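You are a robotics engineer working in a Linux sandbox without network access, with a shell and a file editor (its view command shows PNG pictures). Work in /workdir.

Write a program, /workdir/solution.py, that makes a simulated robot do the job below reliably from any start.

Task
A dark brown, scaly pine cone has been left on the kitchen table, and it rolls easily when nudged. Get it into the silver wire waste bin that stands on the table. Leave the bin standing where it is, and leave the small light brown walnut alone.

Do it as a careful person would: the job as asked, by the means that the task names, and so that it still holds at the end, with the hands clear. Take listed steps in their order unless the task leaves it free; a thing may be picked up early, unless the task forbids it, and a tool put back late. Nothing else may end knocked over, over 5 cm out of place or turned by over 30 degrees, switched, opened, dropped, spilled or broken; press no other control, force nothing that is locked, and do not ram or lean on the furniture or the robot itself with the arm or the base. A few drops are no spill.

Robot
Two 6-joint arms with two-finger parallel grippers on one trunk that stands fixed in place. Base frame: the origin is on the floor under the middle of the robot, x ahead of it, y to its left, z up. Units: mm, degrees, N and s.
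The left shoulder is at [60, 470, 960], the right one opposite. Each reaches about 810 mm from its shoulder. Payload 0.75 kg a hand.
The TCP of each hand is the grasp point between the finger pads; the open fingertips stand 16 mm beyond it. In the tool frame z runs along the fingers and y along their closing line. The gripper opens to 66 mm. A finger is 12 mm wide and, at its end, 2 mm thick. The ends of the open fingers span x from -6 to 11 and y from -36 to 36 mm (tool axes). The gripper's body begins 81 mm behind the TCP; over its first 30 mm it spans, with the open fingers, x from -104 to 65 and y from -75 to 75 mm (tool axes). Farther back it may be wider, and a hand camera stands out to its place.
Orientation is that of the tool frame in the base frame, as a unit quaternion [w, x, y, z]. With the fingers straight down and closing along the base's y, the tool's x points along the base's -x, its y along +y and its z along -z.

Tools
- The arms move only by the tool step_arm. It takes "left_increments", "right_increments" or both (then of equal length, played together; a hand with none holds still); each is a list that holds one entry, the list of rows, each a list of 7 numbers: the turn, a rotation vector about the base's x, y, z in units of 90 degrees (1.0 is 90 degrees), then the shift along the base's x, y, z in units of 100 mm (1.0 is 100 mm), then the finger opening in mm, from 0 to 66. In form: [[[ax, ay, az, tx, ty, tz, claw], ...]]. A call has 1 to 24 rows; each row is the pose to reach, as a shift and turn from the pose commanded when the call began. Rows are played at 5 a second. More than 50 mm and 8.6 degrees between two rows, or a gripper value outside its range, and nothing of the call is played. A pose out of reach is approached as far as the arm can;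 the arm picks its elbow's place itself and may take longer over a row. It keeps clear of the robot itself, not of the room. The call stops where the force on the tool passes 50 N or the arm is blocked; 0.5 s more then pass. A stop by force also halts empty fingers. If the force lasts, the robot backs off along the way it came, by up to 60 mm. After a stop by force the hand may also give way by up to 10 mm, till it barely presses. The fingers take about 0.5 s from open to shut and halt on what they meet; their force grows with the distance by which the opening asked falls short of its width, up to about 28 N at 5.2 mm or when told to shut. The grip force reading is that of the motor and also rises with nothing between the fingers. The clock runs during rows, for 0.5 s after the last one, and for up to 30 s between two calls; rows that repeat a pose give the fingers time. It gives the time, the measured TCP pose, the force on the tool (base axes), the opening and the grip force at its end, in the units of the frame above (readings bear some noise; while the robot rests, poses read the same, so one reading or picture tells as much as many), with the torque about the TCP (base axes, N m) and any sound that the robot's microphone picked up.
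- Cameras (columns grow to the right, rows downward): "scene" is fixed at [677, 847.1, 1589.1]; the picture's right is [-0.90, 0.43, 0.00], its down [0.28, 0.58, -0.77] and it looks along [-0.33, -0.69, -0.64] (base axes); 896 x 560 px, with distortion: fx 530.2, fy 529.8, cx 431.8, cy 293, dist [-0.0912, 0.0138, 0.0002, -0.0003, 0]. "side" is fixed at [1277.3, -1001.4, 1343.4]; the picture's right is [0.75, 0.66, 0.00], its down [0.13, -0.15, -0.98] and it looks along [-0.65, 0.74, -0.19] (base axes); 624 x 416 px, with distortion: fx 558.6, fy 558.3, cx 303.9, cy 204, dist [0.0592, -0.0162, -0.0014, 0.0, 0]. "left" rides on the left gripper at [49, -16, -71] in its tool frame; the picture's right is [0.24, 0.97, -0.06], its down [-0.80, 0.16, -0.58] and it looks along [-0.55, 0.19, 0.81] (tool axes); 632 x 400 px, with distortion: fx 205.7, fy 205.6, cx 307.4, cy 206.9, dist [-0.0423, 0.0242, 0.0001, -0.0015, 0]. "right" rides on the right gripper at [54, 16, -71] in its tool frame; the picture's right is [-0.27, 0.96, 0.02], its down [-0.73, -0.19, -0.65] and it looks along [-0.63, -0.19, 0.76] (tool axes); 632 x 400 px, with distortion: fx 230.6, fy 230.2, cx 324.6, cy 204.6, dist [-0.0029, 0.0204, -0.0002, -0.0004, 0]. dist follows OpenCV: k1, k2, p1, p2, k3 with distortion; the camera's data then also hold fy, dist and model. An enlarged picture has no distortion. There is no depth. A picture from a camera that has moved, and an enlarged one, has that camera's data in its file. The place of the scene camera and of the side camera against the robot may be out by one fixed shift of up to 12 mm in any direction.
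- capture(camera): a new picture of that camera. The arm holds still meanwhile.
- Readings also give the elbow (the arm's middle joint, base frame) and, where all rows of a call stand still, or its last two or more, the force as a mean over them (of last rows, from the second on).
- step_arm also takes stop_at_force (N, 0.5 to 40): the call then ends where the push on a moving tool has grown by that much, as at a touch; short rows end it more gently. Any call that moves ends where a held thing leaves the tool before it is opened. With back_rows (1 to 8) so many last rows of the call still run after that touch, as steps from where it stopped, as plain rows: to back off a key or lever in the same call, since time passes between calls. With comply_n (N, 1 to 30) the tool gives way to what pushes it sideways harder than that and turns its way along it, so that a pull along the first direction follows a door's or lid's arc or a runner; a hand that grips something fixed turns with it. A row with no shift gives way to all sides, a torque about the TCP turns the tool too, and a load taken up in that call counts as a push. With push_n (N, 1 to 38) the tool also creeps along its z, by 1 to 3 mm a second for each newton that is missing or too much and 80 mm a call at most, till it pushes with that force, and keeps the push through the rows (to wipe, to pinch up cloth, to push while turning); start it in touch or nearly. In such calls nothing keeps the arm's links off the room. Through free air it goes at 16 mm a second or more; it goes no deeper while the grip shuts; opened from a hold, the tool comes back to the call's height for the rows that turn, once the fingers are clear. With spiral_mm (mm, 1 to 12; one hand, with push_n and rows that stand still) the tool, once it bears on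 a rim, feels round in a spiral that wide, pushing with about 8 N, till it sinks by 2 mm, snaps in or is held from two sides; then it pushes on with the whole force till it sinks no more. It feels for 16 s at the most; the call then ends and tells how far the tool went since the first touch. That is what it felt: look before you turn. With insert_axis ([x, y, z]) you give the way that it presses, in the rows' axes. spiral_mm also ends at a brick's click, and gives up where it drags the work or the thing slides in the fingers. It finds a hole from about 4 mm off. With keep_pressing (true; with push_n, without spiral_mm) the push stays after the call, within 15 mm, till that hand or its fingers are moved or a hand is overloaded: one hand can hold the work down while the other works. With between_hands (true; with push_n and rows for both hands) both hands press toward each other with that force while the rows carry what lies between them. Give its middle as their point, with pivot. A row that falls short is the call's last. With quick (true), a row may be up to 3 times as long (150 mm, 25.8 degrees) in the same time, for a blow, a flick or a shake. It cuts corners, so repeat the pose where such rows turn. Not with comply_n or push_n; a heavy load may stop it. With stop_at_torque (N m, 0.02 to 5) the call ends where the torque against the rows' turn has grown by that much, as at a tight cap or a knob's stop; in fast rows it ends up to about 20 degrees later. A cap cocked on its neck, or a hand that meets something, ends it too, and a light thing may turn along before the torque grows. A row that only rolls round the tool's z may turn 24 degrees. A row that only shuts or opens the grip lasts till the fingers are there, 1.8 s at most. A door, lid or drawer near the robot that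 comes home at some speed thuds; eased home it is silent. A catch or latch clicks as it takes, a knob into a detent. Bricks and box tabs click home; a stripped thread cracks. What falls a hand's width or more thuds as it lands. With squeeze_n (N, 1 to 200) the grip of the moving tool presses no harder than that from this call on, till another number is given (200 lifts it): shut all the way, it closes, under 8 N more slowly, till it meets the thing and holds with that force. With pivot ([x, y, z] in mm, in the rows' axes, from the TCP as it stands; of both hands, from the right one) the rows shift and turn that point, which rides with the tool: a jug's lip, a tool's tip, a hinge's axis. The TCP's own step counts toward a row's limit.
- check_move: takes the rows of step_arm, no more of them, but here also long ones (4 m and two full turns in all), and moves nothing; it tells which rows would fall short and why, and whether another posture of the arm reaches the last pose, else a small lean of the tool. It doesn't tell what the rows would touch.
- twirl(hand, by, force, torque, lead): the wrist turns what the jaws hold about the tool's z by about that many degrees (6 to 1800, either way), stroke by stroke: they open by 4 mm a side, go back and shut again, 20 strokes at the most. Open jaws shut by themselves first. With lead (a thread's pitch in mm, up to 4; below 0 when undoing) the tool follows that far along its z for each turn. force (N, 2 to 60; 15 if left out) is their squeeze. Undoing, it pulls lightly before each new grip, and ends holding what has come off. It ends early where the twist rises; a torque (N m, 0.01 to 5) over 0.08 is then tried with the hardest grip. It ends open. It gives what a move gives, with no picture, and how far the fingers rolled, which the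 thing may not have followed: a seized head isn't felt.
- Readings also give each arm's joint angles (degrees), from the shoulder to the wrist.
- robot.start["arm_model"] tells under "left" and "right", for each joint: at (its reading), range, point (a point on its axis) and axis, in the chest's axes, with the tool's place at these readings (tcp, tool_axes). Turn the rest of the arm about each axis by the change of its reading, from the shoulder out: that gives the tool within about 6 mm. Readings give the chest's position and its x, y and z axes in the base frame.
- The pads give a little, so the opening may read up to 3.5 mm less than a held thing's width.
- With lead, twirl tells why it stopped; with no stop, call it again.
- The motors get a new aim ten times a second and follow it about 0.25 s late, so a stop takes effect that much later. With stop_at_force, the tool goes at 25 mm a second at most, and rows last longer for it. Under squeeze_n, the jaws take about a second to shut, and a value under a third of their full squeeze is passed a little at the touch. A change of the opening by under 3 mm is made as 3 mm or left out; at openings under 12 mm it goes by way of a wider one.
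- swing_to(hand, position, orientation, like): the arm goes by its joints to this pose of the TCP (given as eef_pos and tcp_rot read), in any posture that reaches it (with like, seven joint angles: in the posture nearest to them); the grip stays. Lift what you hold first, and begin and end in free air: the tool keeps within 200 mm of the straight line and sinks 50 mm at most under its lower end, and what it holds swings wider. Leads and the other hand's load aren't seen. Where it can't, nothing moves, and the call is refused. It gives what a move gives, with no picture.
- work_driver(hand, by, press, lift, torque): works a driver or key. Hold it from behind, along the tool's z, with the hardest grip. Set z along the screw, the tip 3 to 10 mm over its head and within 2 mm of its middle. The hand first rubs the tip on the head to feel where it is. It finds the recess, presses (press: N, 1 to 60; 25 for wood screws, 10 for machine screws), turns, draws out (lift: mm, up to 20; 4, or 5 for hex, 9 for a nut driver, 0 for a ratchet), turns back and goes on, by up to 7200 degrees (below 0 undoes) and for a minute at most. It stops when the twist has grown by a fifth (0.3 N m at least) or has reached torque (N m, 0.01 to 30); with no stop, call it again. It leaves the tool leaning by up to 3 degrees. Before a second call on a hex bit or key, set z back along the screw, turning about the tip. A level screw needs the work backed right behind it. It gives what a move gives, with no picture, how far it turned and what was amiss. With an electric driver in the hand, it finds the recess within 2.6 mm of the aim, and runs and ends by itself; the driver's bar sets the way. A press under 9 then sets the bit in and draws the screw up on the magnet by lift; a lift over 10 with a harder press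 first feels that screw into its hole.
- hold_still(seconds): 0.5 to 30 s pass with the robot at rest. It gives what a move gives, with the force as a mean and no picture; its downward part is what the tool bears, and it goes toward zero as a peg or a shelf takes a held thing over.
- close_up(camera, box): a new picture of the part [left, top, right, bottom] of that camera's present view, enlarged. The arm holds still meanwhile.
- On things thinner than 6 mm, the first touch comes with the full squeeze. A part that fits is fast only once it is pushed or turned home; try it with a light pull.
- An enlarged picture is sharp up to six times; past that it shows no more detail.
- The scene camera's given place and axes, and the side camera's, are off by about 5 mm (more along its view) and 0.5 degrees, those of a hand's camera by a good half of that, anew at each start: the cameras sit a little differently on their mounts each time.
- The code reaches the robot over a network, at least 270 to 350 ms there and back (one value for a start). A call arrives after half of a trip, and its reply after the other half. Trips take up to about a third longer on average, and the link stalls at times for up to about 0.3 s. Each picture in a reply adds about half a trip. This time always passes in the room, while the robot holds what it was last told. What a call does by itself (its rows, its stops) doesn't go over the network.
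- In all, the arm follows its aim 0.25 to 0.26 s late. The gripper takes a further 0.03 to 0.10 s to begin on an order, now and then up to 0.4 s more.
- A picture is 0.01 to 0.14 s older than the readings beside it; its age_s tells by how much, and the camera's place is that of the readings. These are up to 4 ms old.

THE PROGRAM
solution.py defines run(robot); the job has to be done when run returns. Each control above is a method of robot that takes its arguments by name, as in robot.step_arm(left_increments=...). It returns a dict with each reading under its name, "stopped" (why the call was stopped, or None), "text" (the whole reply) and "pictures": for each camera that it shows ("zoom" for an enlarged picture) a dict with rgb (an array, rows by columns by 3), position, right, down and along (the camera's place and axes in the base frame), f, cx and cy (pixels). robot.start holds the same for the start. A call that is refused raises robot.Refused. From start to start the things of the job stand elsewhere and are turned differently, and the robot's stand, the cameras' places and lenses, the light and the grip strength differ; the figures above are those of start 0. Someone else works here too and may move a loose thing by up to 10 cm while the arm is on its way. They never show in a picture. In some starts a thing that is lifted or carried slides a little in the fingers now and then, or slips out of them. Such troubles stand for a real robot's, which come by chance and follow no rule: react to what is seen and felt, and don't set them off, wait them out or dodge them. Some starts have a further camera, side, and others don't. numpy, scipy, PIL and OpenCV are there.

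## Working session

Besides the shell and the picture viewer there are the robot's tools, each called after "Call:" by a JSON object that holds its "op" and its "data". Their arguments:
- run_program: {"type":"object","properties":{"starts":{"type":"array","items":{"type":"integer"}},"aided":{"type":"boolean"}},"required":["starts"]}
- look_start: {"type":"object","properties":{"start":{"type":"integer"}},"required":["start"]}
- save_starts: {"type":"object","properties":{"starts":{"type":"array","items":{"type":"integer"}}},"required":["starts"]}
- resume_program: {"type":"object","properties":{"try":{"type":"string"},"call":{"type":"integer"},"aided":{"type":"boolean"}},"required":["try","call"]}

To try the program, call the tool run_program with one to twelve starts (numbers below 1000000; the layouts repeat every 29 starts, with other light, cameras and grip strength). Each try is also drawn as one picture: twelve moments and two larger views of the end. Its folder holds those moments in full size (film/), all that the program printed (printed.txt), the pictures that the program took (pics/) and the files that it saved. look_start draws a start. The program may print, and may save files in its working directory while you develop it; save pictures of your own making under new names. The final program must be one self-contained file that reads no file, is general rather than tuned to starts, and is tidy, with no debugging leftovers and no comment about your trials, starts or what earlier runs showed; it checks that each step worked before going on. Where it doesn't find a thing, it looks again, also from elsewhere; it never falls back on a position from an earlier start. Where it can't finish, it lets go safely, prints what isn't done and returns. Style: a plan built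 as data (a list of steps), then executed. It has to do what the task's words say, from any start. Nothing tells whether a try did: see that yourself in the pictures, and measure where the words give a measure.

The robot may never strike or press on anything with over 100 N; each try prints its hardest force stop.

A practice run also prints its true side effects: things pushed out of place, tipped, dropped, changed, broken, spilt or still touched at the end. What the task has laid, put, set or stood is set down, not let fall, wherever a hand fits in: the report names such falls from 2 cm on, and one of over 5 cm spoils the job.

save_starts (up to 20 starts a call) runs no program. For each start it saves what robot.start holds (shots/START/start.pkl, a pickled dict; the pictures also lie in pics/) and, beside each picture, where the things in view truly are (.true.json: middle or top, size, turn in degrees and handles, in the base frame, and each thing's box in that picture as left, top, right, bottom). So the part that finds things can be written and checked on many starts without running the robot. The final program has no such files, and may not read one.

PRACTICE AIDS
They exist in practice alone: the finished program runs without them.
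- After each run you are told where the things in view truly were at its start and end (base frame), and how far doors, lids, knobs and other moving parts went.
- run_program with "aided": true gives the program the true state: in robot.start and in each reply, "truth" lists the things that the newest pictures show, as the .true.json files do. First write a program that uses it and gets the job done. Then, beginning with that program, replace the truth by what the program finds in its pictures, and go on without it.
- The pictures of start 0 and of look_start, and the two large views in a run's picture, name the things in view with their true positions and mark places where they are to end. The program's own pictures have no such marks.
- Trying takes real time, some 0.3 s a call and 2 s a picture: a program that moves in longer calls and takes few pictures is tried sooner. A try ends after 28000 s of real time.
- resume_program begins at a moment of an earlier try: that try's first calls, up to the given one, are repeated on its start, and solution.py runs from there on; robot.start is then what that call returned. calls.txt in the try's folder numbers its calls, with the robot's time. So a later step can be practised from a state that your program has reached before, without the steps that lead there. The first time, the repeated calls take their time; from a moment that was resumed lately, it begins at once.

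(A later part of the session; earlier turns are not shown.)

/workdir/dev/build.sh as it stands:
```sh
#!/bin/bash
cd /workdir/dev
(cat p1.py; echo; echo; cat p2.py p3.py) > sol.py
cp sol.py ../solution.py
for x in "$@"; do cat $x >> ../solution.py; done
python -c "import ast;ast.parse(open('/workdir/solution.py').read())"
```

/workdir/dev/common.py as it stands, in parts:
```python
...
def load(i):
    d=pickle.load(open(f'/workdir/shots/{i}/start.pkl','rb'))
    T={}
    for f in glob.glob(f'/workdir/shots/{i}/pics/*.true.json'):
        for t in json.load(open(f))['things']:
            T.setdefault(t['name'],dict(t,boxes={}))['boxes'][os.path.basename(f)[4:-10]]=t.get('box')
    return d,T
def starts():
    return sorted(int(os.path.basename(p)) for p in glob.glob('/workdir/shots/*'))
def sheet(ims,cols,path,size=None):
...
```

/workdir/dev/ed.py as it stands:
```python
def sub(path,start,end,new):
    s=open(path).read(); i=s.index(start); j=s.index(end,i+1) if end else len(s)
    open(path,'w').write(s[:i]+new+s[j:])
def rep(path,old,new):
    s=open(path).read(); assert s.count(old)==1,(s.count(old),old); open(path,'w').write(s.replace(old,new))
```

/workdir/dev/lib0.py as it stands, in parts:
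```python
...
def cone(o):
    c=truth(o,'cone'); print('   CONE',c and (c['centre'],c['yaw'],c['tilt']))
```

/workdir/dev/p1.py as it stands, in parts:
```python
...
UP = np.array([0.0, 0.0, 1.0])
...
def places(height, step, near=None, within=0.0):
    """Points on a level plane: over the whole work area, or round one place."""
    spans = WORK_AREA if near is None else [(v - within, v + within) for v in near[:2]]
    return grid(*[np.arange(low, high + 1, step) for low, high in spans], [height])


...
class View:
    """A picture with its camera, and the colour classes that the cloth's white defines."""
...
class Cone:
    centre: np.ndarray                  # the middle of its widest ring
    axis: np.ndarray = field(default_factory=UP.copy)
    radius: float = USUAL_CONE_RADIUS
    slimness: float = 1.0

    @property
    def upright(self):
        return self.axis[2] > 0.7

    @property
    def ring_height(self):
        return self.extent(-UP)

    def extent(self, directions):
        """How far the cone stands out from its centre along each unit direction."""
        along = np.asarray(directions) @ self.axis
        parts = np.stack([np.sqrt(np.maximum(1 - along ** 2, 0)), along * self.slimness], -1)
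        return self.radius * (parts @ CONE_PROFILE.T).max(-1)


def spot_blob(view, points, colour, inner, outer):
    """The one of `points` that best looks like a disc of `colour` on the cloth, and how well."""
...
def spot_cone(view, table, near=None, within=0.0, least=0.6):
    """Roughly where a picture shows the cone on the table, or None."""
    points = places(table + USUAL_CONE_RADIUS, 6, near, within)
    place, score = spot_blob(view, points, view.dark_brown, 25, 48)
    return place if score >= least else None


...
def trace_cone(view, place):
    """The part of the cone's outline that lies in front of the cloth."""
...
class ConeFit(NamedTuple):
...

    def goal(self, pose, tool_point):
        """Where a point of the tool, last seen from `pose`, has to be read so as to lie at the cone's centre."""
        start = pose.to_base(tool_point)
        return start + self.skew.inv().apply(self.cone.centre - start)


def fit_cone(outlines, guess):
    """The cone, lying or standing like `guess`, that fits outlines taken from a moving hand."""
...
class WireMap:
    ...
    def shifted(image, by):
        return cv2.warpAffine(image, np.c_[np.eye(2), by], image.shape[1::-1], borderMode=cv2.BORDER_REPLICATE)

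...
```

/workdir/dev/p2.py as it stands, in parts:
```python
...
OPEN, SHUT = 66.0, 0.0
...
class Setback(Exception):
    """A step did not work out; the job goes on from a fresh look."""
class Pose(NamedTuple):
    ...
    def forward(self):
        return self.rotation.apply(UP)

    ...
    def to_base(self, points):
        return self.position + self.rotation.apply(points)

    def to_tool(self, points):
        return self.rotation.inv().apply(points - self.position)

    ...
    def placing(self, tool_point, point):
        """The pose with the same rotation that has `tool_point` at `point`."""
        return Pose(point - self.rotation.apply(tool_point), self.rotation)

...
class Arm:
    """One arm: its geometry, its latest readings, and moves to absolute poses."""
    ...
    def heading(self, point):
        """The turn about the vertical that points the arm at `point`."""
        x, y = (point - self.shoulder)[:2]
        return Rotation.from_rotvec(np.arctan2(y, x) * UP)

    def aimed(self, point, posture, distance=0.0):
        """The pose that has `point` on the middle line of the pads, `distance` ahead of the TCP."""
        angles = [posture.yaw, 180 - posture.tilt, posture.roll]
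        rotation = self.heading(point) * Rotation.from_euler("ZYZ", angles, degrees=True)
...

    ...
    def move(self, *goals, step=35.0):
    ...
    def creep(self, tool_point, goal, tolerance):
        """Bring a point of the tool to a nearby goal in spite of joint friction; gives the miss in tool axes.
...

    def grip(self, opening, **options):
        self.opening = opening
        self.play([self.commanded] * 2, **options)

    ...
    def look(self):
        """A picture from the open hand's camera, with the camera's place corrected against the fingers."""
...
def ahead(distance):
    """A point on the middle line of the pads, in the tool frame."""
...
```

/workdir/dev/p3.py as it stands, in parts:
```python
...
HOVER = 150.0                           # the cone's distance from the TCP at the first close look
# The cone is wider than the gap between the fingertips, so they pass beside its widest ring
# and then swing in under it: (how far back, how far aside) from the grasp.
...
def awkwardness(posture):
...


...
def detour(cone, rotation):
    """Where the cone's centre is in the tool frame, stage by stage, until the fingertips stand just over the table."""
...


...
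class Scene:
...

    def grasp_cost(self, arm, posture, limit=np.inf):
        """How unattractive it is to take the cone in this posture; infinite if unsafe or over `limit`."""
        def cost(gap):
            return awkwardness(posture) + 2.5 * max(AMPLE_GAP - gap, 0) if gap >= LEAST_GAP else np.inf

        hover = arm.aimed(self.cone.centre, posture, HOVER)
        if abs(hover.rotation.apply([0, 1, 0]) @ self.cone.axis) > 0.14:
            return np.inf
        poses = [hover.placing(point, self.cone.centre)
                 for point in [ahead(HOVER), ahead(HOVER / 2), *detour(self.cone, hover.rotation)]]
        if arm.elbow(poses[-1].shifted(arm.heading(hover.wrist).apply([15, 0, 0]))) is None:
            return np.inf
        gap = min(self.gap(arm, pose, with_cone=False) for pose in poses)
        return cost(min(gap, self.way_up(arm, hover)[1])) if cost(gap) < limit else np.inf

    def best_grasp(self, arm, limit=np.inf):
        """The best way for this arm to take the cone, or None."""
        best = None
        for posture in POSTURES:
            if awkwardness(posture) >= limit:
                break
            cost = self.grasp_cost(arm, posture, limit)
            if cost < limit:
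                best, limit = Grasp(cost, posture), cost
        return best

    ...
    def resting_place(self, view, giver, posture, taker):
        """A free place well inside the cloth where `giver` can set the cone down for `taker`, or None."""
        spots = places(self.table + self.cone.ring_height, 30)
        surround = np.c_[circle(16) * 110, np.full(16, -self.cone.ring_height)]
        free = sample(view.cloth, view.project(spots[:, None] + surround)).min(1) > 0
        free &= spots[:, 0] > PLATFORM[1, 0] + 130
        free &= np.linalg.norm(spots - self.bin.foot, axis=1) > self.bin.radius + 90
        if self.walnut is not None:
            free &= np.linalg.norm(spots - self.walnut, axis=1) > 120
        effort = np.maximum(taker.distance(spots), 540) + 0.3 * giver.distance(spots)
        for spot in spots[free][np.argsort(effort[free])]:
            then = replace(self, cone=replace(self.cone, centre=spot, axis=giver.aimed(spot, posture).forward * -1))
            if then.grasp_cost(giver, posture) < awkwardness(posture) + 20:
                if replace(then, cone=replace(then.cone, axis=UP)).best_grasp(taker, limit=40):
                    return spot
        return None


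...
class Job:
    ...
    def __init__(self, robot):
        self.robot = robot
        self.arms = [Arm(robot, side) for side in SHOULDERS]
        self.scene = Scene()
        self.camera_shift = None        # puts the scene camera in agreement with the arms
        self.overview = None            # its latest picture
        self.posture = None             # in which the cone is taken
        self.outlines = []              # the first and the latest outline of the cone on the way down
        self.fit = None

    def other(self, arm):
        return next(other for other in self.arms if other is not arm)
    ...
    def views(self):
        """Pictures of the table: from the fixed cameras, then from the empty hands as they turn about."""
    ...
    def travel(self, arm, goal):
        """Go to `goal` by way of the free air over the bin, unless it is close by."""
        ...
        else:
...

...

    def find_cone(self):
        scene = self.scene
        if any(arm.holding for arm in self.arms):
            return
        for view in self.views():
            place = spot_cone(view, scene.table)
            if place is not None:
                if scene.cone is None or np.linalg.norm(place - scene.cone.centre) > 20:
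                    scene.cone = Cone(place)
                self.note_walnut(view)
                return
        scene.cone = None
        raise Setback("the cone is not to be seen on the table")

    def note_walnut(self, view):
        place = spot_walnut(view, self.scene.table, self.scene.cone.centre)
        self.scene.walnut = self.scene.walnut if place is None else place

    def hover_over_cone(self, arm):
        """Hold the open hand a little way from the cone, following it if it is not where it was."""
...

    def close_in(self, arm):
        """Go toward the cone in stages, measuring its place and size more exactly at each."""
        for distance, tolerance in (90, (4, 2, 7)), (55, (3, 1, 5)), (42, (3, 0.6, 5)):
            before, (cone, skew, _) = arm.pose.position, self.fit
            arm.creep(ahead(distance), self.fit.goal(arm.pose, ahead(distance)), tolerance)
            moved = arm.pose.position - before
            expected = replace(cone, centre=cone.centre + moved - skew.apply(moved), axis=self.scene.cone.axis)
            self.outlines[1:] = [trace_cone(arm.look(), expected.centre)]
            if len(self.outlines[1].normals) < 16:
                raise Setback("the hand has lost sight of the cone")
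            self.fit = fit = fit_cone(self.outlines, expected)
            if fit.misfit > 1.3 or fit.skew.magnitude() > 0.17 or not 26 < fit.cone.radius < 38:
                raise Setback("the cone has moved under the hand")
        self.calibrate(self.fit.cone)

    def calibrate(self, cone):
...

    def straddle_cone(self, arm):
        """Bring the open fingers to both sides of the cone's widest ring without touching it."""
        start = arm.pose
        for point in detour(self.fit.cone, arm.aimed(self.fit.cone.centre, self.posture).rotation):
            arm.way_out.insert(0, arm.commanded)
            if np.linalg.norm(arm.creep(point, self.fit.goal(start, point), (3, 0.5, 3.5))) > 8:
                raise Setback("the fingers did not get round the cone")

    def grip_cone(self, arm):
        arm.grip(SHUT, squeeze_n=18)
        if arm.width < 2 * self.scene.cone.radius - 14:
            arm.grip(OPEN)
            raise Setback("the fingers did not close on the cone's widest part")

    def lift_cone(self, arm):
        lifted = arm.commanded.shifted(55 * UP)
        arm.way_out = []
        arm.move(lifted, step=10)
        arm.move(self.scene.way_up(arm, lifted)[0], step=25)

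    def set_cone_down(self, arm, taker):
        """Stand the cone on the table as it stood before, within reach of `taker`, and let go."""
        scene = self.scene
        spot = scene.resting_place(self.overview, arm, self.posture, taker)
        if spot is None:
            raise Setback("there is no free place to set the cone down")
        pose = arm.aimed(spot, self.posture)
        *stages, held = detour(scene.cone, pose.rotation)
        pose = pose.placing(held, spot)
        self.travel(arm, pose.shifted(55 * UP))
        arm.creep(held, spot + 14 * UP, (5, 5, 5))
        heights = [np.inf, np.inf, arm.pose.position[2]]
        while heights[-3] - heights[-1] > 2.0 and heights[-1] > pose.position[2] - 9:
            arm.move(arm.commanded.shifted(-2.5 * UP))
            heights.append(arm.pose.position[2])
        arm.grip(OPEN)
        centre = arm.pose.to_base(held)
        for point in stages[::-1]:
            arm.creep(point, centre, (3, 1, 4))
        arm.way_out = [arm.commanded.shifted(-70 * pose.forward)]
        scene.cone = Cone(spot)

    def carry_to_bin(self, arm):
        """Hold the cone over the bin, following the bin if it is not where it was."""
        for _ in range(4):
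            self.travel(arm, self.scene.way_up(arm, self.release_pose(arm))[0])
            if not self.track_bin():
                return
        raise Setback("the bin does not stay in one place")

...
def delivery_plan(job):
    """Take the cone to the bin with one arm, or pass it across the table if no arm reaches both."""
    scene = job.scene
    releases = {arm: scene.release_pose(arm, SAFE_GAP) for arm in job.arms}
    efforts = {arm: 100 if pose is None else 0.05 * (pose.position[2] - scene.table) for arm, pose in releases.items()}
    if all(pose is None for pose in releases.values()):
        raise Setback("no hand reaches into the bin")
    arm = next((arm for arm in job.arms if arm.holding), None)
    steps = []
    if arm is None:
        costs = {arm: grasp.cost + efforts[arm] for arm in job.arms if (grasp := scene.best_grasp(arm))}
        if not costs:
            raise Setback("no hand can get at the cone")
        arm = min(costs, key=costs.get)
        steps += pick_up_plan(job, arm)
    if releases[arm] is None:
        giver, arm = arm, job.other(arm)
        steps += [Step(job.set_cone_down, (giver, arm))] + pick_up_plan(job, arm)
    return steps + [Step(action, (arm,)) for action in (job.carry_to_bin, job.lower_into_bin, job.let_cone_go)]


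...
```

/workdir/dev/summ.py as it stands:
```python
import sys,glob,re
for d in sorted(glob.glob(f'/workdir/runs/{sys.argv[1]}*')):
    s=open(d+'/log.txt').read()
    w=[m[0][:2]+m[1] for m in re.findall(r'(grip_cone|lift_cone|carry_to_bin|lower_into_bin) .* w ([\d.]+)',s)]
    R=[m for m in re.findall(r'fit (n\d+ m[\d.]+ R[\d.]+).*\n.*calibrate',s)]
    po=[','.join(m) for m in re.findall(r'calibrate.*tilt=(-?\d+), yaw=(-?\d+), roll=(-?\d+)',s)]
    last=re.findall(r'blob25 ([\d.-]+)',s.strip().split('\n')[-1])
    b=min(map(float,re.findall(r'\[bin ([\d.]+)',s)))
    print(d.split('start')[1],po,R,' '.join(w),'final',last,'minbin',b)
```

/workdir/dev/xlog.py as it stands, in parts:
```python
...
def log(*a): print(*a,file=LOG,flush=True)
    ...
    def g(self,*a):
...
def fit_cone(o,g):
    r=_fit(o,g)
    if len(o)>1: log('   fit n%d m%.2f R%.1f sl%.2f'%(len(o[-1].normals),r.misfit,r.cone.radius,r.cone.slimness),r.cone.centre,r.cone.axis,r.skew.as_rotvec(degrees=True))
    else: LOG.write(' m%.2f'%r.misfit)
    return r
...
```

```bash
cd /workdir/dev && cat t_plan.py; cat t_hand.py; cat t_scene.py; python summ.py 013; cat ../runs/013_start63/printed.txt
```

```text
import sys,time
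from common import *
from sol import *
class Rb: pass
for i in [int(a) for a in sys.argv[1:]] or range(29):
    d,T=load(i);r=Rb();r.start=d;job=Job(r);s=job.scene
    c=T['pine cone'];b=T['wire waste basket'];z=c['foot_top_z'][0];v=View(d['pictures']['scene'])
    s.table=z;s.bin=Bin(np.r_[b['centre'][:2],z],.492*b['size'][0]);s.cone=Cone(np.r_[c['centre'][:2],z+32]);s.walnut=spot_walnut(v,z,s.cone.centre)
    o=[i];t=time.time();G={}
    for a in job.arms:
        g=s.best_grasp(a);p=s.release_pose(a,SAFE_GAP);G[a]=g
        o.append('| %s %d/%d %s %s'%(a.side[0],a.distance(s.cone.centre),a.distance(s.bin.foot),g and (round(g.cost),*g.posture),p and 'h%d o%d t%d'%(p.position[2]-z,a.distance(p.position)-a.distance(s.bin.foot),round(np.degrees(np.arccos(-p.forward[2]))))))
    o.append('%.1fs'%(time.time()-t))
    try:
        P=delivery_plan(job);a=P[1].arguments[0];o.append(a.side)
        if len(P)>10:
            t=time.time();sp=s.resting_place(v,a,G[a].posture,job.other(a));o+=['relay',sp,'%.1fs'%(time.time()-t)]
    except Setback as e: o.append(e)
    print(*o)
from common import *
from p1 import *
import re,sys
ims=[]
for run in sys.argv[1:]:
    i=int(run.split('start')[1])
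    d,T=load(i);C=np.array(T['pine cone']['centre'])
    fs=[f for f in sorted(glob.glob(f'/workdir/runs/{run}/pics/*.png')) if re.search('left|right',f) and '/000_' not in f]
    h='left' if 'left' in fs[0] else 'right'
    v0=View(d['pictures'][h]);R0=Ro.from_quat(d[h+'_tcp_rot'],scalar_first=True);p0=np.array(d[h+'_eef_pos'])
    mount=R0.inv().apply(v0.position-p0);A=v0.axes@R0.as_matrix();e0=camera_error(v0,p0,R0)
    O=[];print(run,T['pine cone']['size'])
    for f in fs[:4]:
        pic=loadpic(f);v=View(pic);R=Ro.from_matrix(v.axes.T@A);p=v.position-R.apply(mount)
        v.position+=R.apply(e0);v.hidden=finger_mask(v,p,R)
        pl=spot_cone(v,C[2]-38,C,100,0.4)
        if pl is None: print('none');continue
        o=trace_cone(v,pl);O=O[:1]+[o];c,sk,m=fit_cone(O,Cone(pl))
        print(f[-13:-10],len(o.normals),'%.2f sl %.2f R %.1f'%(m,c.slimness,c.radius),'seen',R.inv().apply(c.centre-p).round(1),'skew',sk.as_rotvec(degrees=True).round(1))
        im=pic['rgb'].copy();im[v.hidden,2]=120;im[~v.cloth]//=2
        for n in o.normals:
            r=unit(c.centre-v.position);r=r-n*(r@n);u=v.project(v.position+100*r);cv2.circle(im,tuple(int(round(x)) for x in u),1,(255,0,255),-1)
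        ims.append(im[:260,110:520])
sheet(ims,4,'v.png',(410,260))
import sys,time
from common import *
from p1 import *
cam=sys.argv[1]
sel=[int(a) for a in sys.argv[2:]] or starts()
for i in sel:
    d,T=load(i)
    if cam not in d['pictures']: continue
    v=View(d['pictures'][cam]);t=time.time()
    c=T['pine cone'];b=T['wire waste basket'];z=c['foot_top_z'][0]
    P=places(782,6);p,s=spot_blob(v,P,v.dark_brown,25,48)
    _,s2=spot_blob(v,P[np.linalg.norm(P-c['centre'],axis=1)>90],v.dark_brown,25,48)
    w=spot_walnut(v,750,p) if p is not None else None
    B,sb=spot_bin(v,z)
    print(i,'cone',(p-c['centre'])[:2].round(),'%.2f %.2f'%(s,s2),'bin',(B.foot-b['centre'])[:2].round(),'%.3f %.2f'%(B.radius/b['size'][0],sb),'w',w if w is None else (w-p)[:2].round(),'%.1fs'%(time.time()-t))
59 ['35,0,0', '0,0,0'] ['n41 m0.94 R35.3', 'n48 m0.36 R33.4'] gr61.8 li61.8 gr59.8 li59.8 ca59.8 lo59.8 final ['0.67'] minbin 0.182
63 ['10,0,0', '5,0,60'] ['n48 m0.45 R29.5', 'n48 m0.43 R29.4'] gr52.4 li52.4 gr54.2 li54.2 ca54.2 lo54.2 final ['0.62'] minbin 0.235
64 ['15,0,0'] ['n48 m0.37 R33.1'] gr62.5 li62.5 ca62.5 lo62.5 final ['0.81'] minbin 0.178
67 ['0,0,0'] ['n48 m0.47 R28.9'] gr50.8 li50.8 ca50.8 lo50.8 final ['0.63'] minbin 0.164
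69 ['25,0,0'] ['n46 m0.49 R32.9'] gr62.7 li61.0 ca61.0 lo61.0 final ['0.65'] minbin 0.15
71 ['0,0,90'] ['n42 m0.42 R33.9'] gr59.8 li58.4 ca55.4 lo55.4 final ['0.77'] minbin 0.177
73 ['20,0,0'] ['n48 m0.40 R30.6'] gr53.8 li53.8 ca53.8 lo53.8 final ['0.74'] minbin 0.143
77 ['0,0,0'] ['n48 m0.45 R28.8'] gr56.8 li56.6 ca56.6 lo56.6 final ['0.78'] minbin 0.184
78 ['25,0,0'] ['n48 m0.46 R32.4'] gr56.9 li55.9 ca55.9 lo54.8 final ['0.99'] minbin 0.135
81 ['0,0,-90'] ['n45 m0.43 R33.3'] gr63.0 li63.0 ca63.0 lo63.0 final ['0.69'] minbin 0.215
85 ['50,0,0', '5,0,-60', '0,0,0'] ['n36 m1.20 R36.7', 'n48 m0.47 R29.3', 'n48 m0.43 R31.1'] gr56.6 li56.6 gr55.4 li55.4 ca55.4 lo55.4 final ['0.63'] minbin 0.229
86 ['20,0,0', '0,0,0'] ['n48 m0.45 R29.4', 'n48 m0.44 R28.9'] gr53.0 li53.0 gr54.7 li54.7 ca54.7 lo54.7 final ['0.74'] minbin 0.195
Setback: the right hand cannot reach into the bin.
Done: the pine cone lies in the bin.
```

```bash
cd /workdir/dev && cat > t_empty.py <<'E'
from common import *
from p1 import *
for cam in 'scene','side':
  o=[]
  for i in starts():
    d,T=load(i)
    if cam not in d['pictures']: continue
    v=View(d['pictures'][cam]);c=T['pine cone'];b=T['wire waste basket'];z=c['foot_top_z'][0]
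    P=places(z+32,6,np.array(b['centre']),110)
    p,s=spot_blob(v,P,v.dark_brown,25,48)
    P=places(782,6);p1,s1=spot_blob(v,P[np.linalg.norm(P-c['centre'],axis=1)<90],v.dark_brown,25,48)
    p2,s2=spot_blob(v,P[np.linalg.norm(P-c['centre'],axis=1)>90],v.dark_brown,25,48)
    o.append('%d: %.2f/%.2f/%.2f'%(i,s,s1,s2)+(str(p2[:2].round()) if s2>0.55 else ''))
  print(cam,' | '.join(o))
E
python t_empty.py; for s in 012_start17 013_start59 013_start86; do echo $s; grep -A9 -B0 'lift_cone' ../runs/$s/log.txt | head -22 | grep -v -e clear_hand -e find_ | cut -c1-150; grep calibrate ../runs/$s/log.txt | cut -c1-170; done
```

```text
scene 0: 0.00/0.95/0.24 | 1: 0.00/1.00/0.24 | 2: 0.00/0.98/0.28 | 3: 0.00/1.00/0.11 | 4: 0.00/1.00/0.10 | 5: 0.00/0.99/0.32 | 6: 0.00/1.00/0.35 | 7: 0.00/1.00/0.17 | 8: 0.00/1.00/0.20 | 9: 0.00/0.93/0.27 | 10: 0.00/0.78/0.25 | 11: 0.00/1.00/0.27 | 12: 0.00/0.97/0.27 | 13: 0.00/1.00/0.22 | 14: 0.00/1.00/0.11 | 15: 0.00/0.96/0.35 | 16: 0.00/0.93/0.25 | 17: 0.00/1.00/0.18 | 18: 0.00/1.00/0.09 | 19: 0.43/0.96/0.40 | 20: 0.00/1.00/0.20 | 21: 0.00/1.00/0.34 | 22: 0.00/0.98/0.25 | 23: 0.00/1.00/0.17 | 24: 0.00/1.00/0.20 | 25: 0.00/1.00/0.41 | 26: 0.00/0.94/0.74[294. 540.] | 27: 0.00/1.00/0.16 | 28: 0.00/0.96/0.10 | 29: 0.00/1.00/0.43 | 30: 0.00/1.00/0.20 | 31: 0.01/0.90/0.28 | 32: 0.03/1.00/0.29 | 33: 0.00/1.00/0.18 | 34: 0.00/0.97/0.19 | 35: 0.00/1.00/0.26 | 36: 0.00/0.97/0.31 | 37: 0.00/1.00/0.28 | 38: 0.00/0.99/0.00 | 39: 0.00/1.00/0.19
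side 0: 0.06/1.00/0.23 | 1: 0.00/1.00/0.08 | 2: 0.00/0.78/0.26 | 3: 0.00/1.00/0.22 | 4: 0.00/1.00/0.21 | 5: 0.00/0.91/0.28 | 6: 0.00/0.92/0.24 | 7: 0.00/0.98/0.27 | 8: 0.00/1.00/0.32 | 9: 0.00/0.99/0.42 | 10: 0.00/1.00/0.22 | 11: 0.00/0.99/0.24 | 12: 0.00/1.00/0.24 | 13: 0.00/1.00/0.17 | 14: 0.00/1.00/0.33 | 15: 0.00/0.89/0.51 | 16: 0.00/0.88/0.13 | 17: 0.00/0.96/0.20 | 18: 0.00/1.00/0.25 | 19: 0.00/0.17/0.32 | 20: 0.00/1.00/0.22 | 21: 0.00/0.92/0.34 | 22: 0.44/1.00/0.48 | 23: 0.00/1.00/0.23 | 24: 0.00/0.95/0.07 | 25: 0.06/1.00/0.28 | 26: 0.00/1.00/0.23 | 27: 0.01/0.82/0.01 | 28: 0.00/0.96/0.20 | 29: 0.07/1.00/0.17 | 30: 0.00/1.00/0.30 | 31: 0.00/0.96/0.20 | 32: 0.00/0.98/0.10 | 33: 0.00/1.00/0.13 | 34: 0.00/0.84/0.27 | 35: 0.00/0.94/0.33 | 36: 0.00/0.79/0.17 | 37: 0.12/1.00/0.21 | 38: 0.00/0.93/0.34 | 39: 0.00/1.00/0.25
012_start17
lift_cone 0.0s right t=55 [ 600.1 -153.3 1095.3] miss [  6.   -0.3 -28.9] w 60.0 
!! carry_to_bin Setback('the right hand cannot reach into the bin')
   creep 7s [ 4.   0.  -0.2] miss [-1.2  3.4 -1.7] tilt 13.3
   grip 66.0 66.0 
   creep 2s [22.   0.  -0.2] miss [-2.9  0.2 -0.9] tilt 18.2
   creep 3s [26.   0.  16.8] miss [ 0.6  0.1 -1.2] tilt 19.5
--
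lift_cone 0.0s left t=140 [ 339.6   -0.2 1092.5] miss [  4.1  -1.3 -27.3] w 61.2 
 [bin 0.171] track_bin 2.1s [536.8 200.8 747. ] R131.0 False [-1.  5.  0.]
carry_to_bin 2.2s left t=142 [ 583.7  172.9 1120.3] miss [-2.4  1.2 -0.8] w 61.2 
lower_into_bin 0.1s left t=150 [582.8 174.9 938.7] miss [-2.   0.  -1.2] w 61.2 
   grip 66.0 66.0 thud
   grip 0.0 0.0 
let_cone_go 0.0s left t=157 [582.9 174.1 938.8] miss [-1.5 -0.6 -1.1] w 0.0 
   grip 66.0 66.0 
 [blob25 1.00] calibrate 0.0s [541.  195.  750.1] R130.5 None [2. 2. 0.] cone [ 585.8 -157.7  778.2] [ 0. -0.  1.] wal [ 520. -272.  766.] Posture(tilt=15, yaw=0, roll=0)
 [blob25 1.00] calibrate 0.0s [537.9 197.6 747. ] R130.5 None [-1.  5.  0.] cone [331.3  10.5 776.1] [-0.  0.  1.] wal [ 518.  -262.5  766.1] Posture(tilt=0, yaw=0, roll=
013_start59
lift_cone 0.0s right t=65 [ 599.1  -22.  1106. ] miss [  7.4   0.4 -39.6] w 61.8 
   creep 4s [ 4.   0.  -1.7] miss [-2.   0.7 -1.3] tilt 29.6
   grip 66.0 65.9 
   creep 2s [22.   0.  -1.7] miss [-1.1 -0.9 -1.4] tilt 35.0
   creep 5s [26.   0.  15.3] miss [0.7 0.9 1.1] tilt 36.6
   creep 4s [24.   0.  33.3] miss [-1.3 -0.1 -0.8] tilt 35.4
set_cone_down 0.1s right t=91 [329.6   0.7 820.5] miss [ -5.4   2.  -20.4] w 65.9 
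 [bin 0.191] track_bin 2.3s [500.5 242.6 748.9] R132.9 False [  9. -12.   0.]
 [bin 0.193] track_bin 2.3s [500.5 242.4 748.9] R133.0 False [  9. -12.   0.]
--
lift_cone 0.0s left t=157 [ 330.5  -21.8 1123.1] miss [  2.5  -0.4 -26.8] w 59.8 
 [bin 0.182] track_bin 2.3s [493.  232.4 761.7] R130.9 True [-4.2 -7.2  0. ]
 [bin 0.182] track_bin 2.3s [493.1 232.4 761.7] R130.9 False [-4.2 -7.2  0. ]
carry_to_bin 4.8s left t=164 [ 538.1  211.  1141.2] miss [-4.9  2.9 -5.4] w 59.8 
lower_into_bin 0.1s left t=173 [537.9 209.5 957. ] miss [-4.5  1.5  2.5] w 59.8 
   grip 66.0 65.9 thud
   grip 0.0 0.3 
let_cone_go 0.0s left t=179 [536.8 207.4 954.8] miss [-4.5 -0.9  0.3] w 0.3 
   grip 66.0 65.9 
 [blob25 1.00] calibrate 0.0s [501.  241.4 748.9] R132.7 None [  9. -12.   0.] cone [584.1 -32.4 778.6] [0.  0.1 1. ] wal None Posture(tilt=35, yaw=0, roll=0)
 [blob25 1.00] calibrate 0.0s [487.3 247.2 761.7] R133.0 None [-4.2 -7.2  0. ] cone [320.5  -5.6 790.9] [-0.  0.  1.] wal [ 552.  -296.3  764.9] Posture(tilt=0, yaw=0, ro
013_start86
lift_cone 0.0s right t=54 [ 540.3  -45.6 1086.5] miss [  4.9   1.  -35.3] w 53.0 
   creep 2s [ 4.  0. -5.] miss [-5.  -1.1 -3.8] tilt 16.4
   grip 66.0 66.0 
   creep 2s [22.  0. -5.] miss [-0.9 -0.8 -1.1] tilt 21.4
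   creep 3s [26.  0. 12.] miss [ 0.4  0.2 -0.1] tilt 21.9
   creep 2s [24.  0. 30.] miss [1.4 0.7 0.1] tilt 21.3
set_cone_down 0.1s right t=74 [334.2   8.5 817.9] miss [ -5.4   1.7 -21.9] w 66.0 
 [bin 0.205] track_bin 2.2s [469.2 250.8 753.1] R122.7 False [-6.  6.  0.]
 [bin 0.207] track_bin 2.2s [469.3 251.1 753.1] R122.6 False [-6.  6.  0.]
--
lift_cone 0.0s left t=143 [ 328.7  -12.6 1102.7] miss [  1.4  -2.2 -24.5] w 54.7 
 [bin 0.195] track_bin 2.3s [461.7 244.  761.2] R121.5 False [-18.   6.   0.]
carry_to_bin 2.4s left t=146 [ 499.6  225.1 1115.9] miss [  1.5  -2.3 -12.5] w 54.7 
lower_into_bin 0.1s left t=154 [500.7 222.8 948.3] miss [-2.9  0.7  4.3] w 54.7 
   grip 66.0 65.7 thud
   grip 0.0 0.0 
let_cone_go 0.0s left t=160 [501.2 224.7 946.4] miss [-3.4  2.6  2.4] w 0.0 
   grip 66.0 66.0 
 [blob25 1.00] calibrate 0.0s [467.7 253.6 753.1] R123.0 None [-6.  6.  0.] cone [528.  -55.4 786.1] [-0.  0.  1.] wal None Posture(tilt=20, yaw=0, roll=0)
 [blob25 0.96] calibrate 0.0s [457.3 251.1 761.2] R122.6 None [-18.   6.   0.] cone [324.1  -5.6 792.2] [0.1 0.  1. ] wal [ 552.5 -281.   769.1] Posture(tilt=0, yaw=0, ro
```

```bash
cd /workdir/runs/013_start63 && ls . film pics | head -80; sed -n 30,75p calls.txt | cut -c1-200
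```

```text
.:
calls.txt
film
film.png
log.txt
pics
printed.txt
solution.py

film:
00_0s.png
01_13s.png
02_31s.png
03_51s.png
04_66s.png
05_83s.png
06_93s.png
07_106s.png
08_121s.png
09_145s.png
10_167s.png
11_181s.png

pics:
000_left.json
000_left.png
000_right.json
000_right.png
000_scene.json
000_scene.png
000_side.json
000_side.png
003_scene.json
003_scene.png
006_scene.json
006_scene.png
008_scene.json
008_scene.png
010_right.json
010_right.png
014_right.json
014_right.png
019_right.json
019_right.png
023_right.json
023_right.png
036_scene.json
036_scene.png
057_scene.json
057_scene.png
059_scene.json
059_scene.png
061_left.json
061_left.png
064_scene.json
064_scene.png
066_left.json
066_left.png
069_scene.json
069_scene.png
071_left.json
071_left.png
075_left.json
075_left.png
083_left.json
083_left.png
086_left.json
086_left.png
111_scene.json
111_scene.png
121_scene.json
121_scene.png
30 51.4 s capture
31 59.5 s step_arm
32 61.9 s step_arm
33 63.1 s step_arm
34 64.4 s step_arm
35 65.6 s step_arm
36 66.6 s step_arm
37 67.6 s step_arm
38 69.0 s step_arm
39 70.6 s step_arm
40 72.3 s step_arm
41 73.9 s step_arm
42 75.9 s step_arm
43 78.9 s step_arm
44 83.2 s step_arm
45 87.7 s step_arm
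46 88.0 s capture
47 92.8 s step_arm
48 93.1 s capture
49 96.9 s hold_still
50 97.2 s capture
51 98.9 s step_arm
52 99.2 s capture
53 102.8 s hold_still
54 103.1 s capture
55 106.0 s step_arm
56 106.3 s capture
57 109.8 s hold_still
58 110.1 s capture
59 114.1 s step_arm
60 115.4 s hold_still
61 115.7 s capture
62 117.5 s step_arm
63 118.5 s step_arm
64 119.6 s step_arm
65 120.6 s step_arm
66 121.6 s step_arm
67 123.1 s hold_still
68 123.4 s capture
69 124.8 s step_arm
70 126.2 s hold_still
71 126.5 s capture
72 128.3 s step_arm
73 129.5 s step_arm
74 130.6 s step_arm
75 131.6 s step_arm
```

```bash
cd /workdir/dev && python - <<'E'
from common import *
r='/workdir/runs/013_start63/'
ims=[cv2.imread(r+f)[...,::-1] for f in ['film/03_51s.png','film/04_66s.png','film/05_83s.png','pics/057_scene.png','pics/023_right.png','pics/071_left.png']]
print([i.shape for i in ims])
sheet(ims,3,'v.png',(600,380))
E
```

```text
[(400, 640, 3), (400, 640, 3), (400, 640, 3), (560, 896, 3), (400, 632, 3), (400, 632, 3)]
```

View /workdir/dev/v.png

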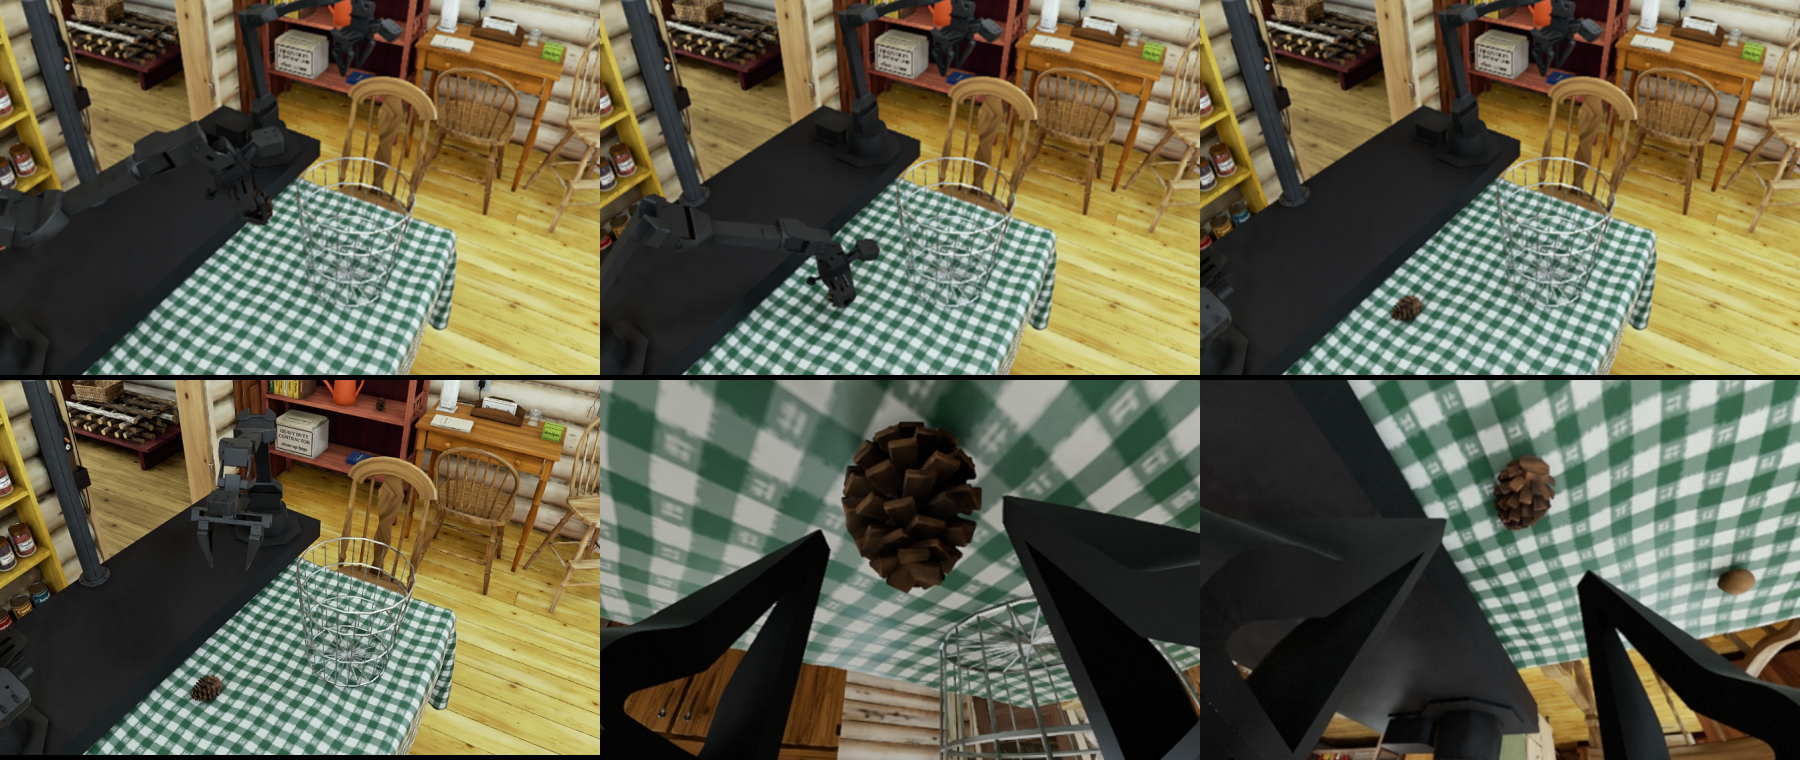

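```bash
cd /workdir/dev && ./build.sh && time python t_plan.py
```

```text
0 | l 639/502 (20, 20, 0, 0) h192 o53 t45 | r 438/934 (0, 0, 0, 0) None 0.2s left
1 | l 723/501 None h192 o53 t45 | r 680/831 (35, 35, 0, 0) None 0.2s right relay [330.     0.   789.72] 0.0s
2 | l 577/666 (5, 5, 0, 0) h192 o49 t45 | r 906/667 None h192 o49 t45 0.3s left
3 | l 740/667 None h182 o45 t45 | r 372/770 (0, 0, 0, 0) h303 o-50 t55 0.2s right
4 | l 596/451 (157, 35, 60, 0) h192 o52 t45 | r 491/693 (60, 40, 0, 0) h243 o39 t55 0.5s right
5 | l 612/502 (58, 15, 0, 0) h192 o53 t45 | r 564/818 (10, 10, 0, 0) h353 o-62 t75 0.2s right
6 | l 611/634 (15, 15, 0, 0) h202 o43 t45 | r 1052/588 None h192 o56 t45 0.3s left
7 | l 825/557 None h192 o53 t45 | r 355/635 (0, 0, 0, 0) h192 o53 t45 0.2s right
8 | l 538/906 (0, 0, 0, 0) None | r 667/428 (30, 30, 0, 0) h182 o48 t45 0.2s right
9 | l 741/452 None h182 o47 t45 | r 467/759 (0, 0, 0, 0) h303 o-53 t55 0.3s right
10 | l 1014/843 None None | r 276/602 (0, 0, 0, 0) h192 o52 t45 0.2s right
11 | l 1327/1351 None None | r 636/486 (20, 20, 0, 0) h192 o38 t45 0.2s right
12 | l 492/678 (5, 5, 0, 0) h212 o29 t45 | r 763/573 None h192 o55 t45 0.3s left
13 | l 546/440 (49, 0, 0, -45) h182 o43 t45 | r 470/916 (49, 0, 0, 45) None 0.2s left
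14 | l 718/519 None h182 o44 t45 | r 406/695 (0, 0, 0, 0) h223 o44 t55 0.3s right
15 | l 625/719 (20, 20, 0, 0) h283 o28 t65 | r 801/1179 None None 0.2s left
16 | l 603/541 (10, 10, 0, 0) h182 o47 t45 | r 472/856 (0, 0, 0, 0) None 0.1s left
17 | l 818/552 None h192 o54 t45 | r 614/823 (15, 15, 0, 0) None 0.2s right relay [330.     0.   777.72] 0.0s
18 | l 580/446 (5, 5, 0, 0) h182 o43 t45 | r 598/844 (10, 10, 0, 0) None 0.1s left
19 | l 831/496 None h192 o53 t45 | r 270/704 (0, 0, 0, 0) h263 o52 t65 0.3s right
20 | l 702/579 (153, 50, 30, 0) h182 o48 t45 | r 569/806 (5, 5, 0, 0) h343 o-55 t75 0.2s right
21 | l 727/555 None h192 o39 t45 | r 411/689 (0, 0, 0, 0) h223 o50 t55 0.3s right
22 | l 502/700 (0, 0, 0, 0) h243 o51 t65 | r 799/464 None h192 o42 t45 0.3s left
23 | l 578/477 (60, 5, 0, 75) h182 o49 t45 | r 441/753 (55, 0, 0, -75) h313 o-32 t55 0.3s left
24 | l 795/665 None h202 o42 t45 | r 511/716 (19, 10, 0, 0) h273 o40 t65 0.3s right
25 | l 672/536 (30, 30, 0, 0) h192 o53 t45 | r 489/840 (0, 0, 0, 0) None 0.2s left
26 | l 798/455 None h192 o49 t45 | r 439/676 (0, 0, 0, 0) h202 o37 t45 0.3s right
27 | l 707/581 (94, 45, 0, 0) h192 o53 t45 | r 621/885 (15, 15, 0, 0) None 0.2s left
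28 | l 706/468 None h182 o47 t45 | r 625/825 (20, 20, 0, 0) None 0.2s right relay [330.     0.   785.72] 0.0s
real	0m15.475s
user	0m15.389s
sys	0m0.117s
```

```bash
cd /workdir/dev && python - <<'E'
from ed import *
P='p3.py'
rep(P,"""        self.fit = None

    def other""","""        self.fit = None                 # the cone that fits them
        self.taken_at = None            # the hand's pose as it gripped the cone

    def other""")
sub(P,"    def find_cone(self):","    def note_walnut",'''    def find_cone(self):
        """Take a clear sighting anywhere, else a faint one where the cone should be, else a fair one anywhere."""
        scene = self.scene
        if any(arm.holding for arm in self.arms):
            return
        searches = [dict(least=0.85), dict(least=0.6)]
        if scene.cone is not None:
            searches.insert(1, dict(least=0.45, near=scene.cone.centre, within=100))
        for view, search in ((view, search) for view in self.views() for search in searches):
            place = spot_cone(view, scene.table, **search)
            if place is not None:
                if scene.cone is None or np.linalg.norm(place - scene.cone.centre) > 20:
                    scene.cone = Cone(place)
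                self.note_walnut(view)
                return
        scene.cone = None
        raise Setback("the cone is not to be seen on the table")

''')
sub(P,"    def close_in(self, arm):","    def straddle_cone",'''    def close_in(self, arm):
        """Go toward the cone in stages, measuring its place and size more exactly at each."""
        for distance, tolerance, most_surprise in APPROACH:
            before, (cone, skew, _) = arm.pose.position, self.fit
            arm.creep(ahead(distance), self.fit.goal(arm.pose, ahead(distance)), tolerance)
            moved = arm.pose.position - before
            expected = replace(cone, centre=cone.centre + moved - skew.apply(moved), axis=self.scene.cone.axis)
            self.outlines[1:] = [trace_cone(arm.look(), expected.centre)]
            if len(self.outlines[1].normals) < 16:
                raise Setback("the hand has lost sight of the cone")
            self.fit = fit_cone(self.outlines, expected)
            if not self.fit.plausible or np.linalg.norm(self.fit.cone.centre - expected.centre) > most_surprise:
                raise Setback("the cone does not look as it did from farther away")

''')
sub(P,"    def grip_cone(self, arm):","    def lift_cone",'''    def grip_cone(self, arm):
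        arm.grip(SHUT, squeeze_n=18)
        if arm.width < 2 * self.fit.cone.radius - 14:
            arm.grip(OPEN)
            raise Setback("the fingers did not close on the cone's widest part")
        self.taken_at = arm.pose
        self.calibrate(self.fit.cone)

    def calibrate(self, cone):
        """Take the table's height and the scene camera's error from the cone as the hand measured it."""
        scene = self.scene
        scene.cone, scene.table = cone, cone.centre[2] - cone.ring_height
        scene.bin.foot[2] = scene.table
        seen = spot_cone(self.overview, scene.table, cone.centre, 42, least=0.7)
        if seen is not None:
            error = (cone.centre - seen) * [1, 1, 0]
            shift = error + (0 if self.camera_shift is None else self.camera_shift)
            if np.linalg.norm(shift) < 40:
                self.camera_shift = shift
                scene.bin.foot += error

''')
sub(P,"    def set_cone_down(self","    def carry_to_bin",'''    def set_cone_down(self, arm, taker):
        """Set the cone down the way it was picked up: within reach of `taker`, or else back where it was."""
        scene = self.scene
        spot = scene.resting_place(self.overview, arm, self.posture, taker)
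        turn = arm.heading(spot) * arm.heading(scene.cone.centre).inv()
        pose = Pose(spot, turn * self.taken_at.rotation).placing(self.taken_at.to_tool(scene.cone.centre), spot)
        self.travel(arm, pose.shifted(60 * UP))
        for height in 35, 16:
            arm.make_up_for_sag(pose.shifted(height * UP))
        arm.sink_until_borne(pose.position[2] - 12)
        arm.grip(OPEN)
        scene.cone = Cone(spot, turn.apply(scene.cone.axis))
        *stages, held = detour(self.fit.cone, arm.aimed(spot, self.posture).rotation)
        centre = arm.pose.to_base(held)
        for point in stages[::-1]:
            arm.creep(point, centre, (3, 1, 4))
        arm.way_out = [arm.commanded.shifted(-70 * pose.forward)]

''')
rep(P,'''can set the cone down for `taker`, or None."""''','''can set the cone down for `taker`; else its old place."""''')
rep(P,"""            then = replace(self, cone=replace(self.cone, centre=spot, axis=giver.aimed(spot, posture).forward * -1))
            if then.grasp_cost(giver, posture) < awkwardness(posture) + 20:
                if replace(then, cone=replace(then.cone, axis=UP)).best_grasp(taker, limit=40):
                    return spot
        return None
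""","""            turn = giver.heading(spot) * giver.heading(self.cone.centre).inv()
            then = replace(self, cone=replace(self.cone, centre=spot, axis=turn.apply(self.cone.axis)))
            if then.approach_cost(giver, posture) < awkwardness(posture) + 20 and then.best_grasp(taker, limit=80):
                return spot
        return self.cone.centre
""")
rep(P,'''    def grasp_cost(self, arm, posture, limit=np.inf):
        """How unattractive it is to take the cone in this posture; infinite if unsafe or over `limit`."""
''','''    def approach_cost(self, arm, posture, limit=np.inf):
        """How unattractive it is to come at the cone in this posture; infinite if unsafe or over `limit`."""
''')
rep(P,"""        if abs(hover.rotation.apply([0, 1, 0]) @ self.cone.axis) > 0.14:
            return np.inf
""","")
rep(P,'''    def best_grasp(self''','''    def grasp_cost(self, arm, posture, limit=np.inf):
        """The same, but infinite too unless the fingers would close across the cone's axis."""
        closing = arm.aimed(self.cone.centre, posture).rotation.apply([0, 1, 0])
        across = abs(closing @ (UP if self.cone.upright else self.cone.axis)) < 0.14
        return self.approach_cost(arm, posture, limit) if across else np.inf

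    def best_grasp(self''')
rep(P,"""# The cone is wider than""","""# The further looks: (that distance, how exactly to get there, how far off the cone may then prove to be).
APPROACH = [(90, (4, 2, 7), 25), (55, (3, 1, 5), 10), (42, (3, 0.6, 5), 6)]
# The cone is wider than""")
rep(P,"""    efforts = {arm: 100 if pose is None else 0.05 * (pose.position[2] - scene.table) for arm, pose in releases.items()}
""","""    efforts = {arm: 100 if pose is None else 0.6 * max(pose.position[2] + 40 - scene.bin.top, 0)
               for arm, pose in releases.items()}
""")
P='p2.py'
rep(P,'''    def grip(self, opening''','''    def make_up_for_sag(self, goal):
        """Change the command by as much as the hand, by its readings, is away from `goal`."""
        self.move(Pose(self.commanded.position + goal.position - self.pose.position,
                       goal.rotation * self.pose.rotation.inv() * self.commanded.rotation), step=6)

    def sink_until_borne(self, lowest):
        """Go down in small steps until the hand follows no more."""
        heights = [np.inf] * 3 + [self.pose.position[2]]
        while heights[-4] - heights[-1] > 2.5 and heights[-1] > lowest:
            self.move(self.commanded.shifted(-2.5 * UP))
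            heights.append(self.pose.position[2])

    def grip(self, opening''')
P='p1.py'
rep(P,'''    def goal(self, pose, tool_point):''','''    @property
    def plausible(self):
        return self.misfit < 1.05 and self.skew.magnitude() < 0.17 and 26 < self.cone.radius < 38

    def goal(self, pose, tool_point):''')
s=open('xlog.py').read()
s=s.replace("r.cone.centre,r.cone.axis,r.skew.as_rotvec(degrees=True))","r.cone.centre,r.cone.axis,r.skew.as_rotvec(degrees=True),'jump %.1f'%np.linalg.norm(r.cone.centre-g.centre))")
s+='''_sk=Arm.sink_until_borne
def _sink(self,l):
    mv=self.move;H=[]
    def m(*a,**k): mv(*a,**k);H.append(round(self.pose.position[2]-l-12,1))
    H.append(round(self.pose.position[2]-l-12,1));self.move=m
    try: _sk(self,l)
    finally: del self.move
    log('   sink',*H,'tilt %.1f'%np.degrees(np.arccos(-self.pose.forward[2])))
Arm.sink_until_borne=_sink
'''
open('xlog.py','w').write(s)
open('summ.py','w').write('''import sys,glob,re
for d in sorted(glob.glob(f'/workdir/runs/{sys.argv[1]}*'),key=lambda d:int(d.split('start')[1])):
    s=open(d+'/log.txt').read();n=int(d.split('start')[1])
    w=[m[0][:2]+m[1] for m in re.findall(r'(grip_cone|lift_cone|carry_to_bin|lower_into_bin) .* w ([\\d.]+)',s)]
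    R=[m for m in re.findall(r'fit (n\\d+ m[\\d.]+ R[\\d.]+).*\\nclose_in',s)]
    po=[','.join(m) for m in re.findall(r'calibrate.*tilt=(-?\\d+), yaw=(-?\\d+), roll=(-?\\d+)',s)]
    last=re.findall(r'blob25 ([\\d.-]+)',s.strip().split('\\n')[-1])
    b=min(map(float,re.findall(r'\\[bin ([\\d.]+)',s)))
    print(n,'L%d'%(n%29),*po,*R,'j',*re.findall(r'jump ([\\d.]+)',s),'|',*w,'final',*last,'minbin',b,'t',max(map(int,re.findall(r' t=(\\d+)',s))),*re.findall(r'sink.*',s),*re.findall(r'!!.*',s))
''')
E
./build.sh xlog.py && python t_plan.py 1 5 17 20 23 28
```

```text
1 | l 723/501 None h192 o53 t45 | r 680/831 (35, 35, 0, 0) None 0.2s right relay [330.     0.   789.72] 0.0s
5 | l 612/502 (58, 15, 0, 0) h192 o53 t45 | r 564/818 (10, 10, 0, 0) h353 o-62 t75 0.2s left
17 | l 818/552 None h192 o54 t45 | r 614/823 (15, 15, 0, 0) None 0.2s right relay [330.     0.   777.72] 0.0s
20 | l 702/579 (153, 50, 30, 0) h182 o48 t45 | r 569/806 (5, 5, 0, 0) h343 o-55 t75 0.3s right
23 | l 578/477 (60, 5, 0, 75) h182 o49 t45 | r 441/753 (55, 0, 0, -75) h313 o-32 t55 0.3s left
28 | l 706/468 None h182 o47 t45 | r 625/825 (20, 20, 0, 0) None 0.2s right relay [330.     0.   785.72] 0.0s
```

Call:
{"op": "run_program", "data": {"starts": [115]}}

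```text
start 115: the program ran to its end; ended at 224 s after 132 calls; force stops 0; side effects: none; picture: runs/014_start115/film.png
truly, at the start (base frame, mm): pine cone middle [530.0, -58.0, 794.0], turned 6.0 degrees; wire waste basket middle [471.0, 246.0, 887.0], turned -1.0 degrees
truly, at the end (base frame, mm): pine cone middle [429.0, 269.0, 784.0], turned 54.0 degrees; wire waste basket middle [471.0, 246.0, 887.0], turned -1.0 degrees
Setback: the cone does not look as it did from farther away.
Done: the pine cone lies in the bin.
```

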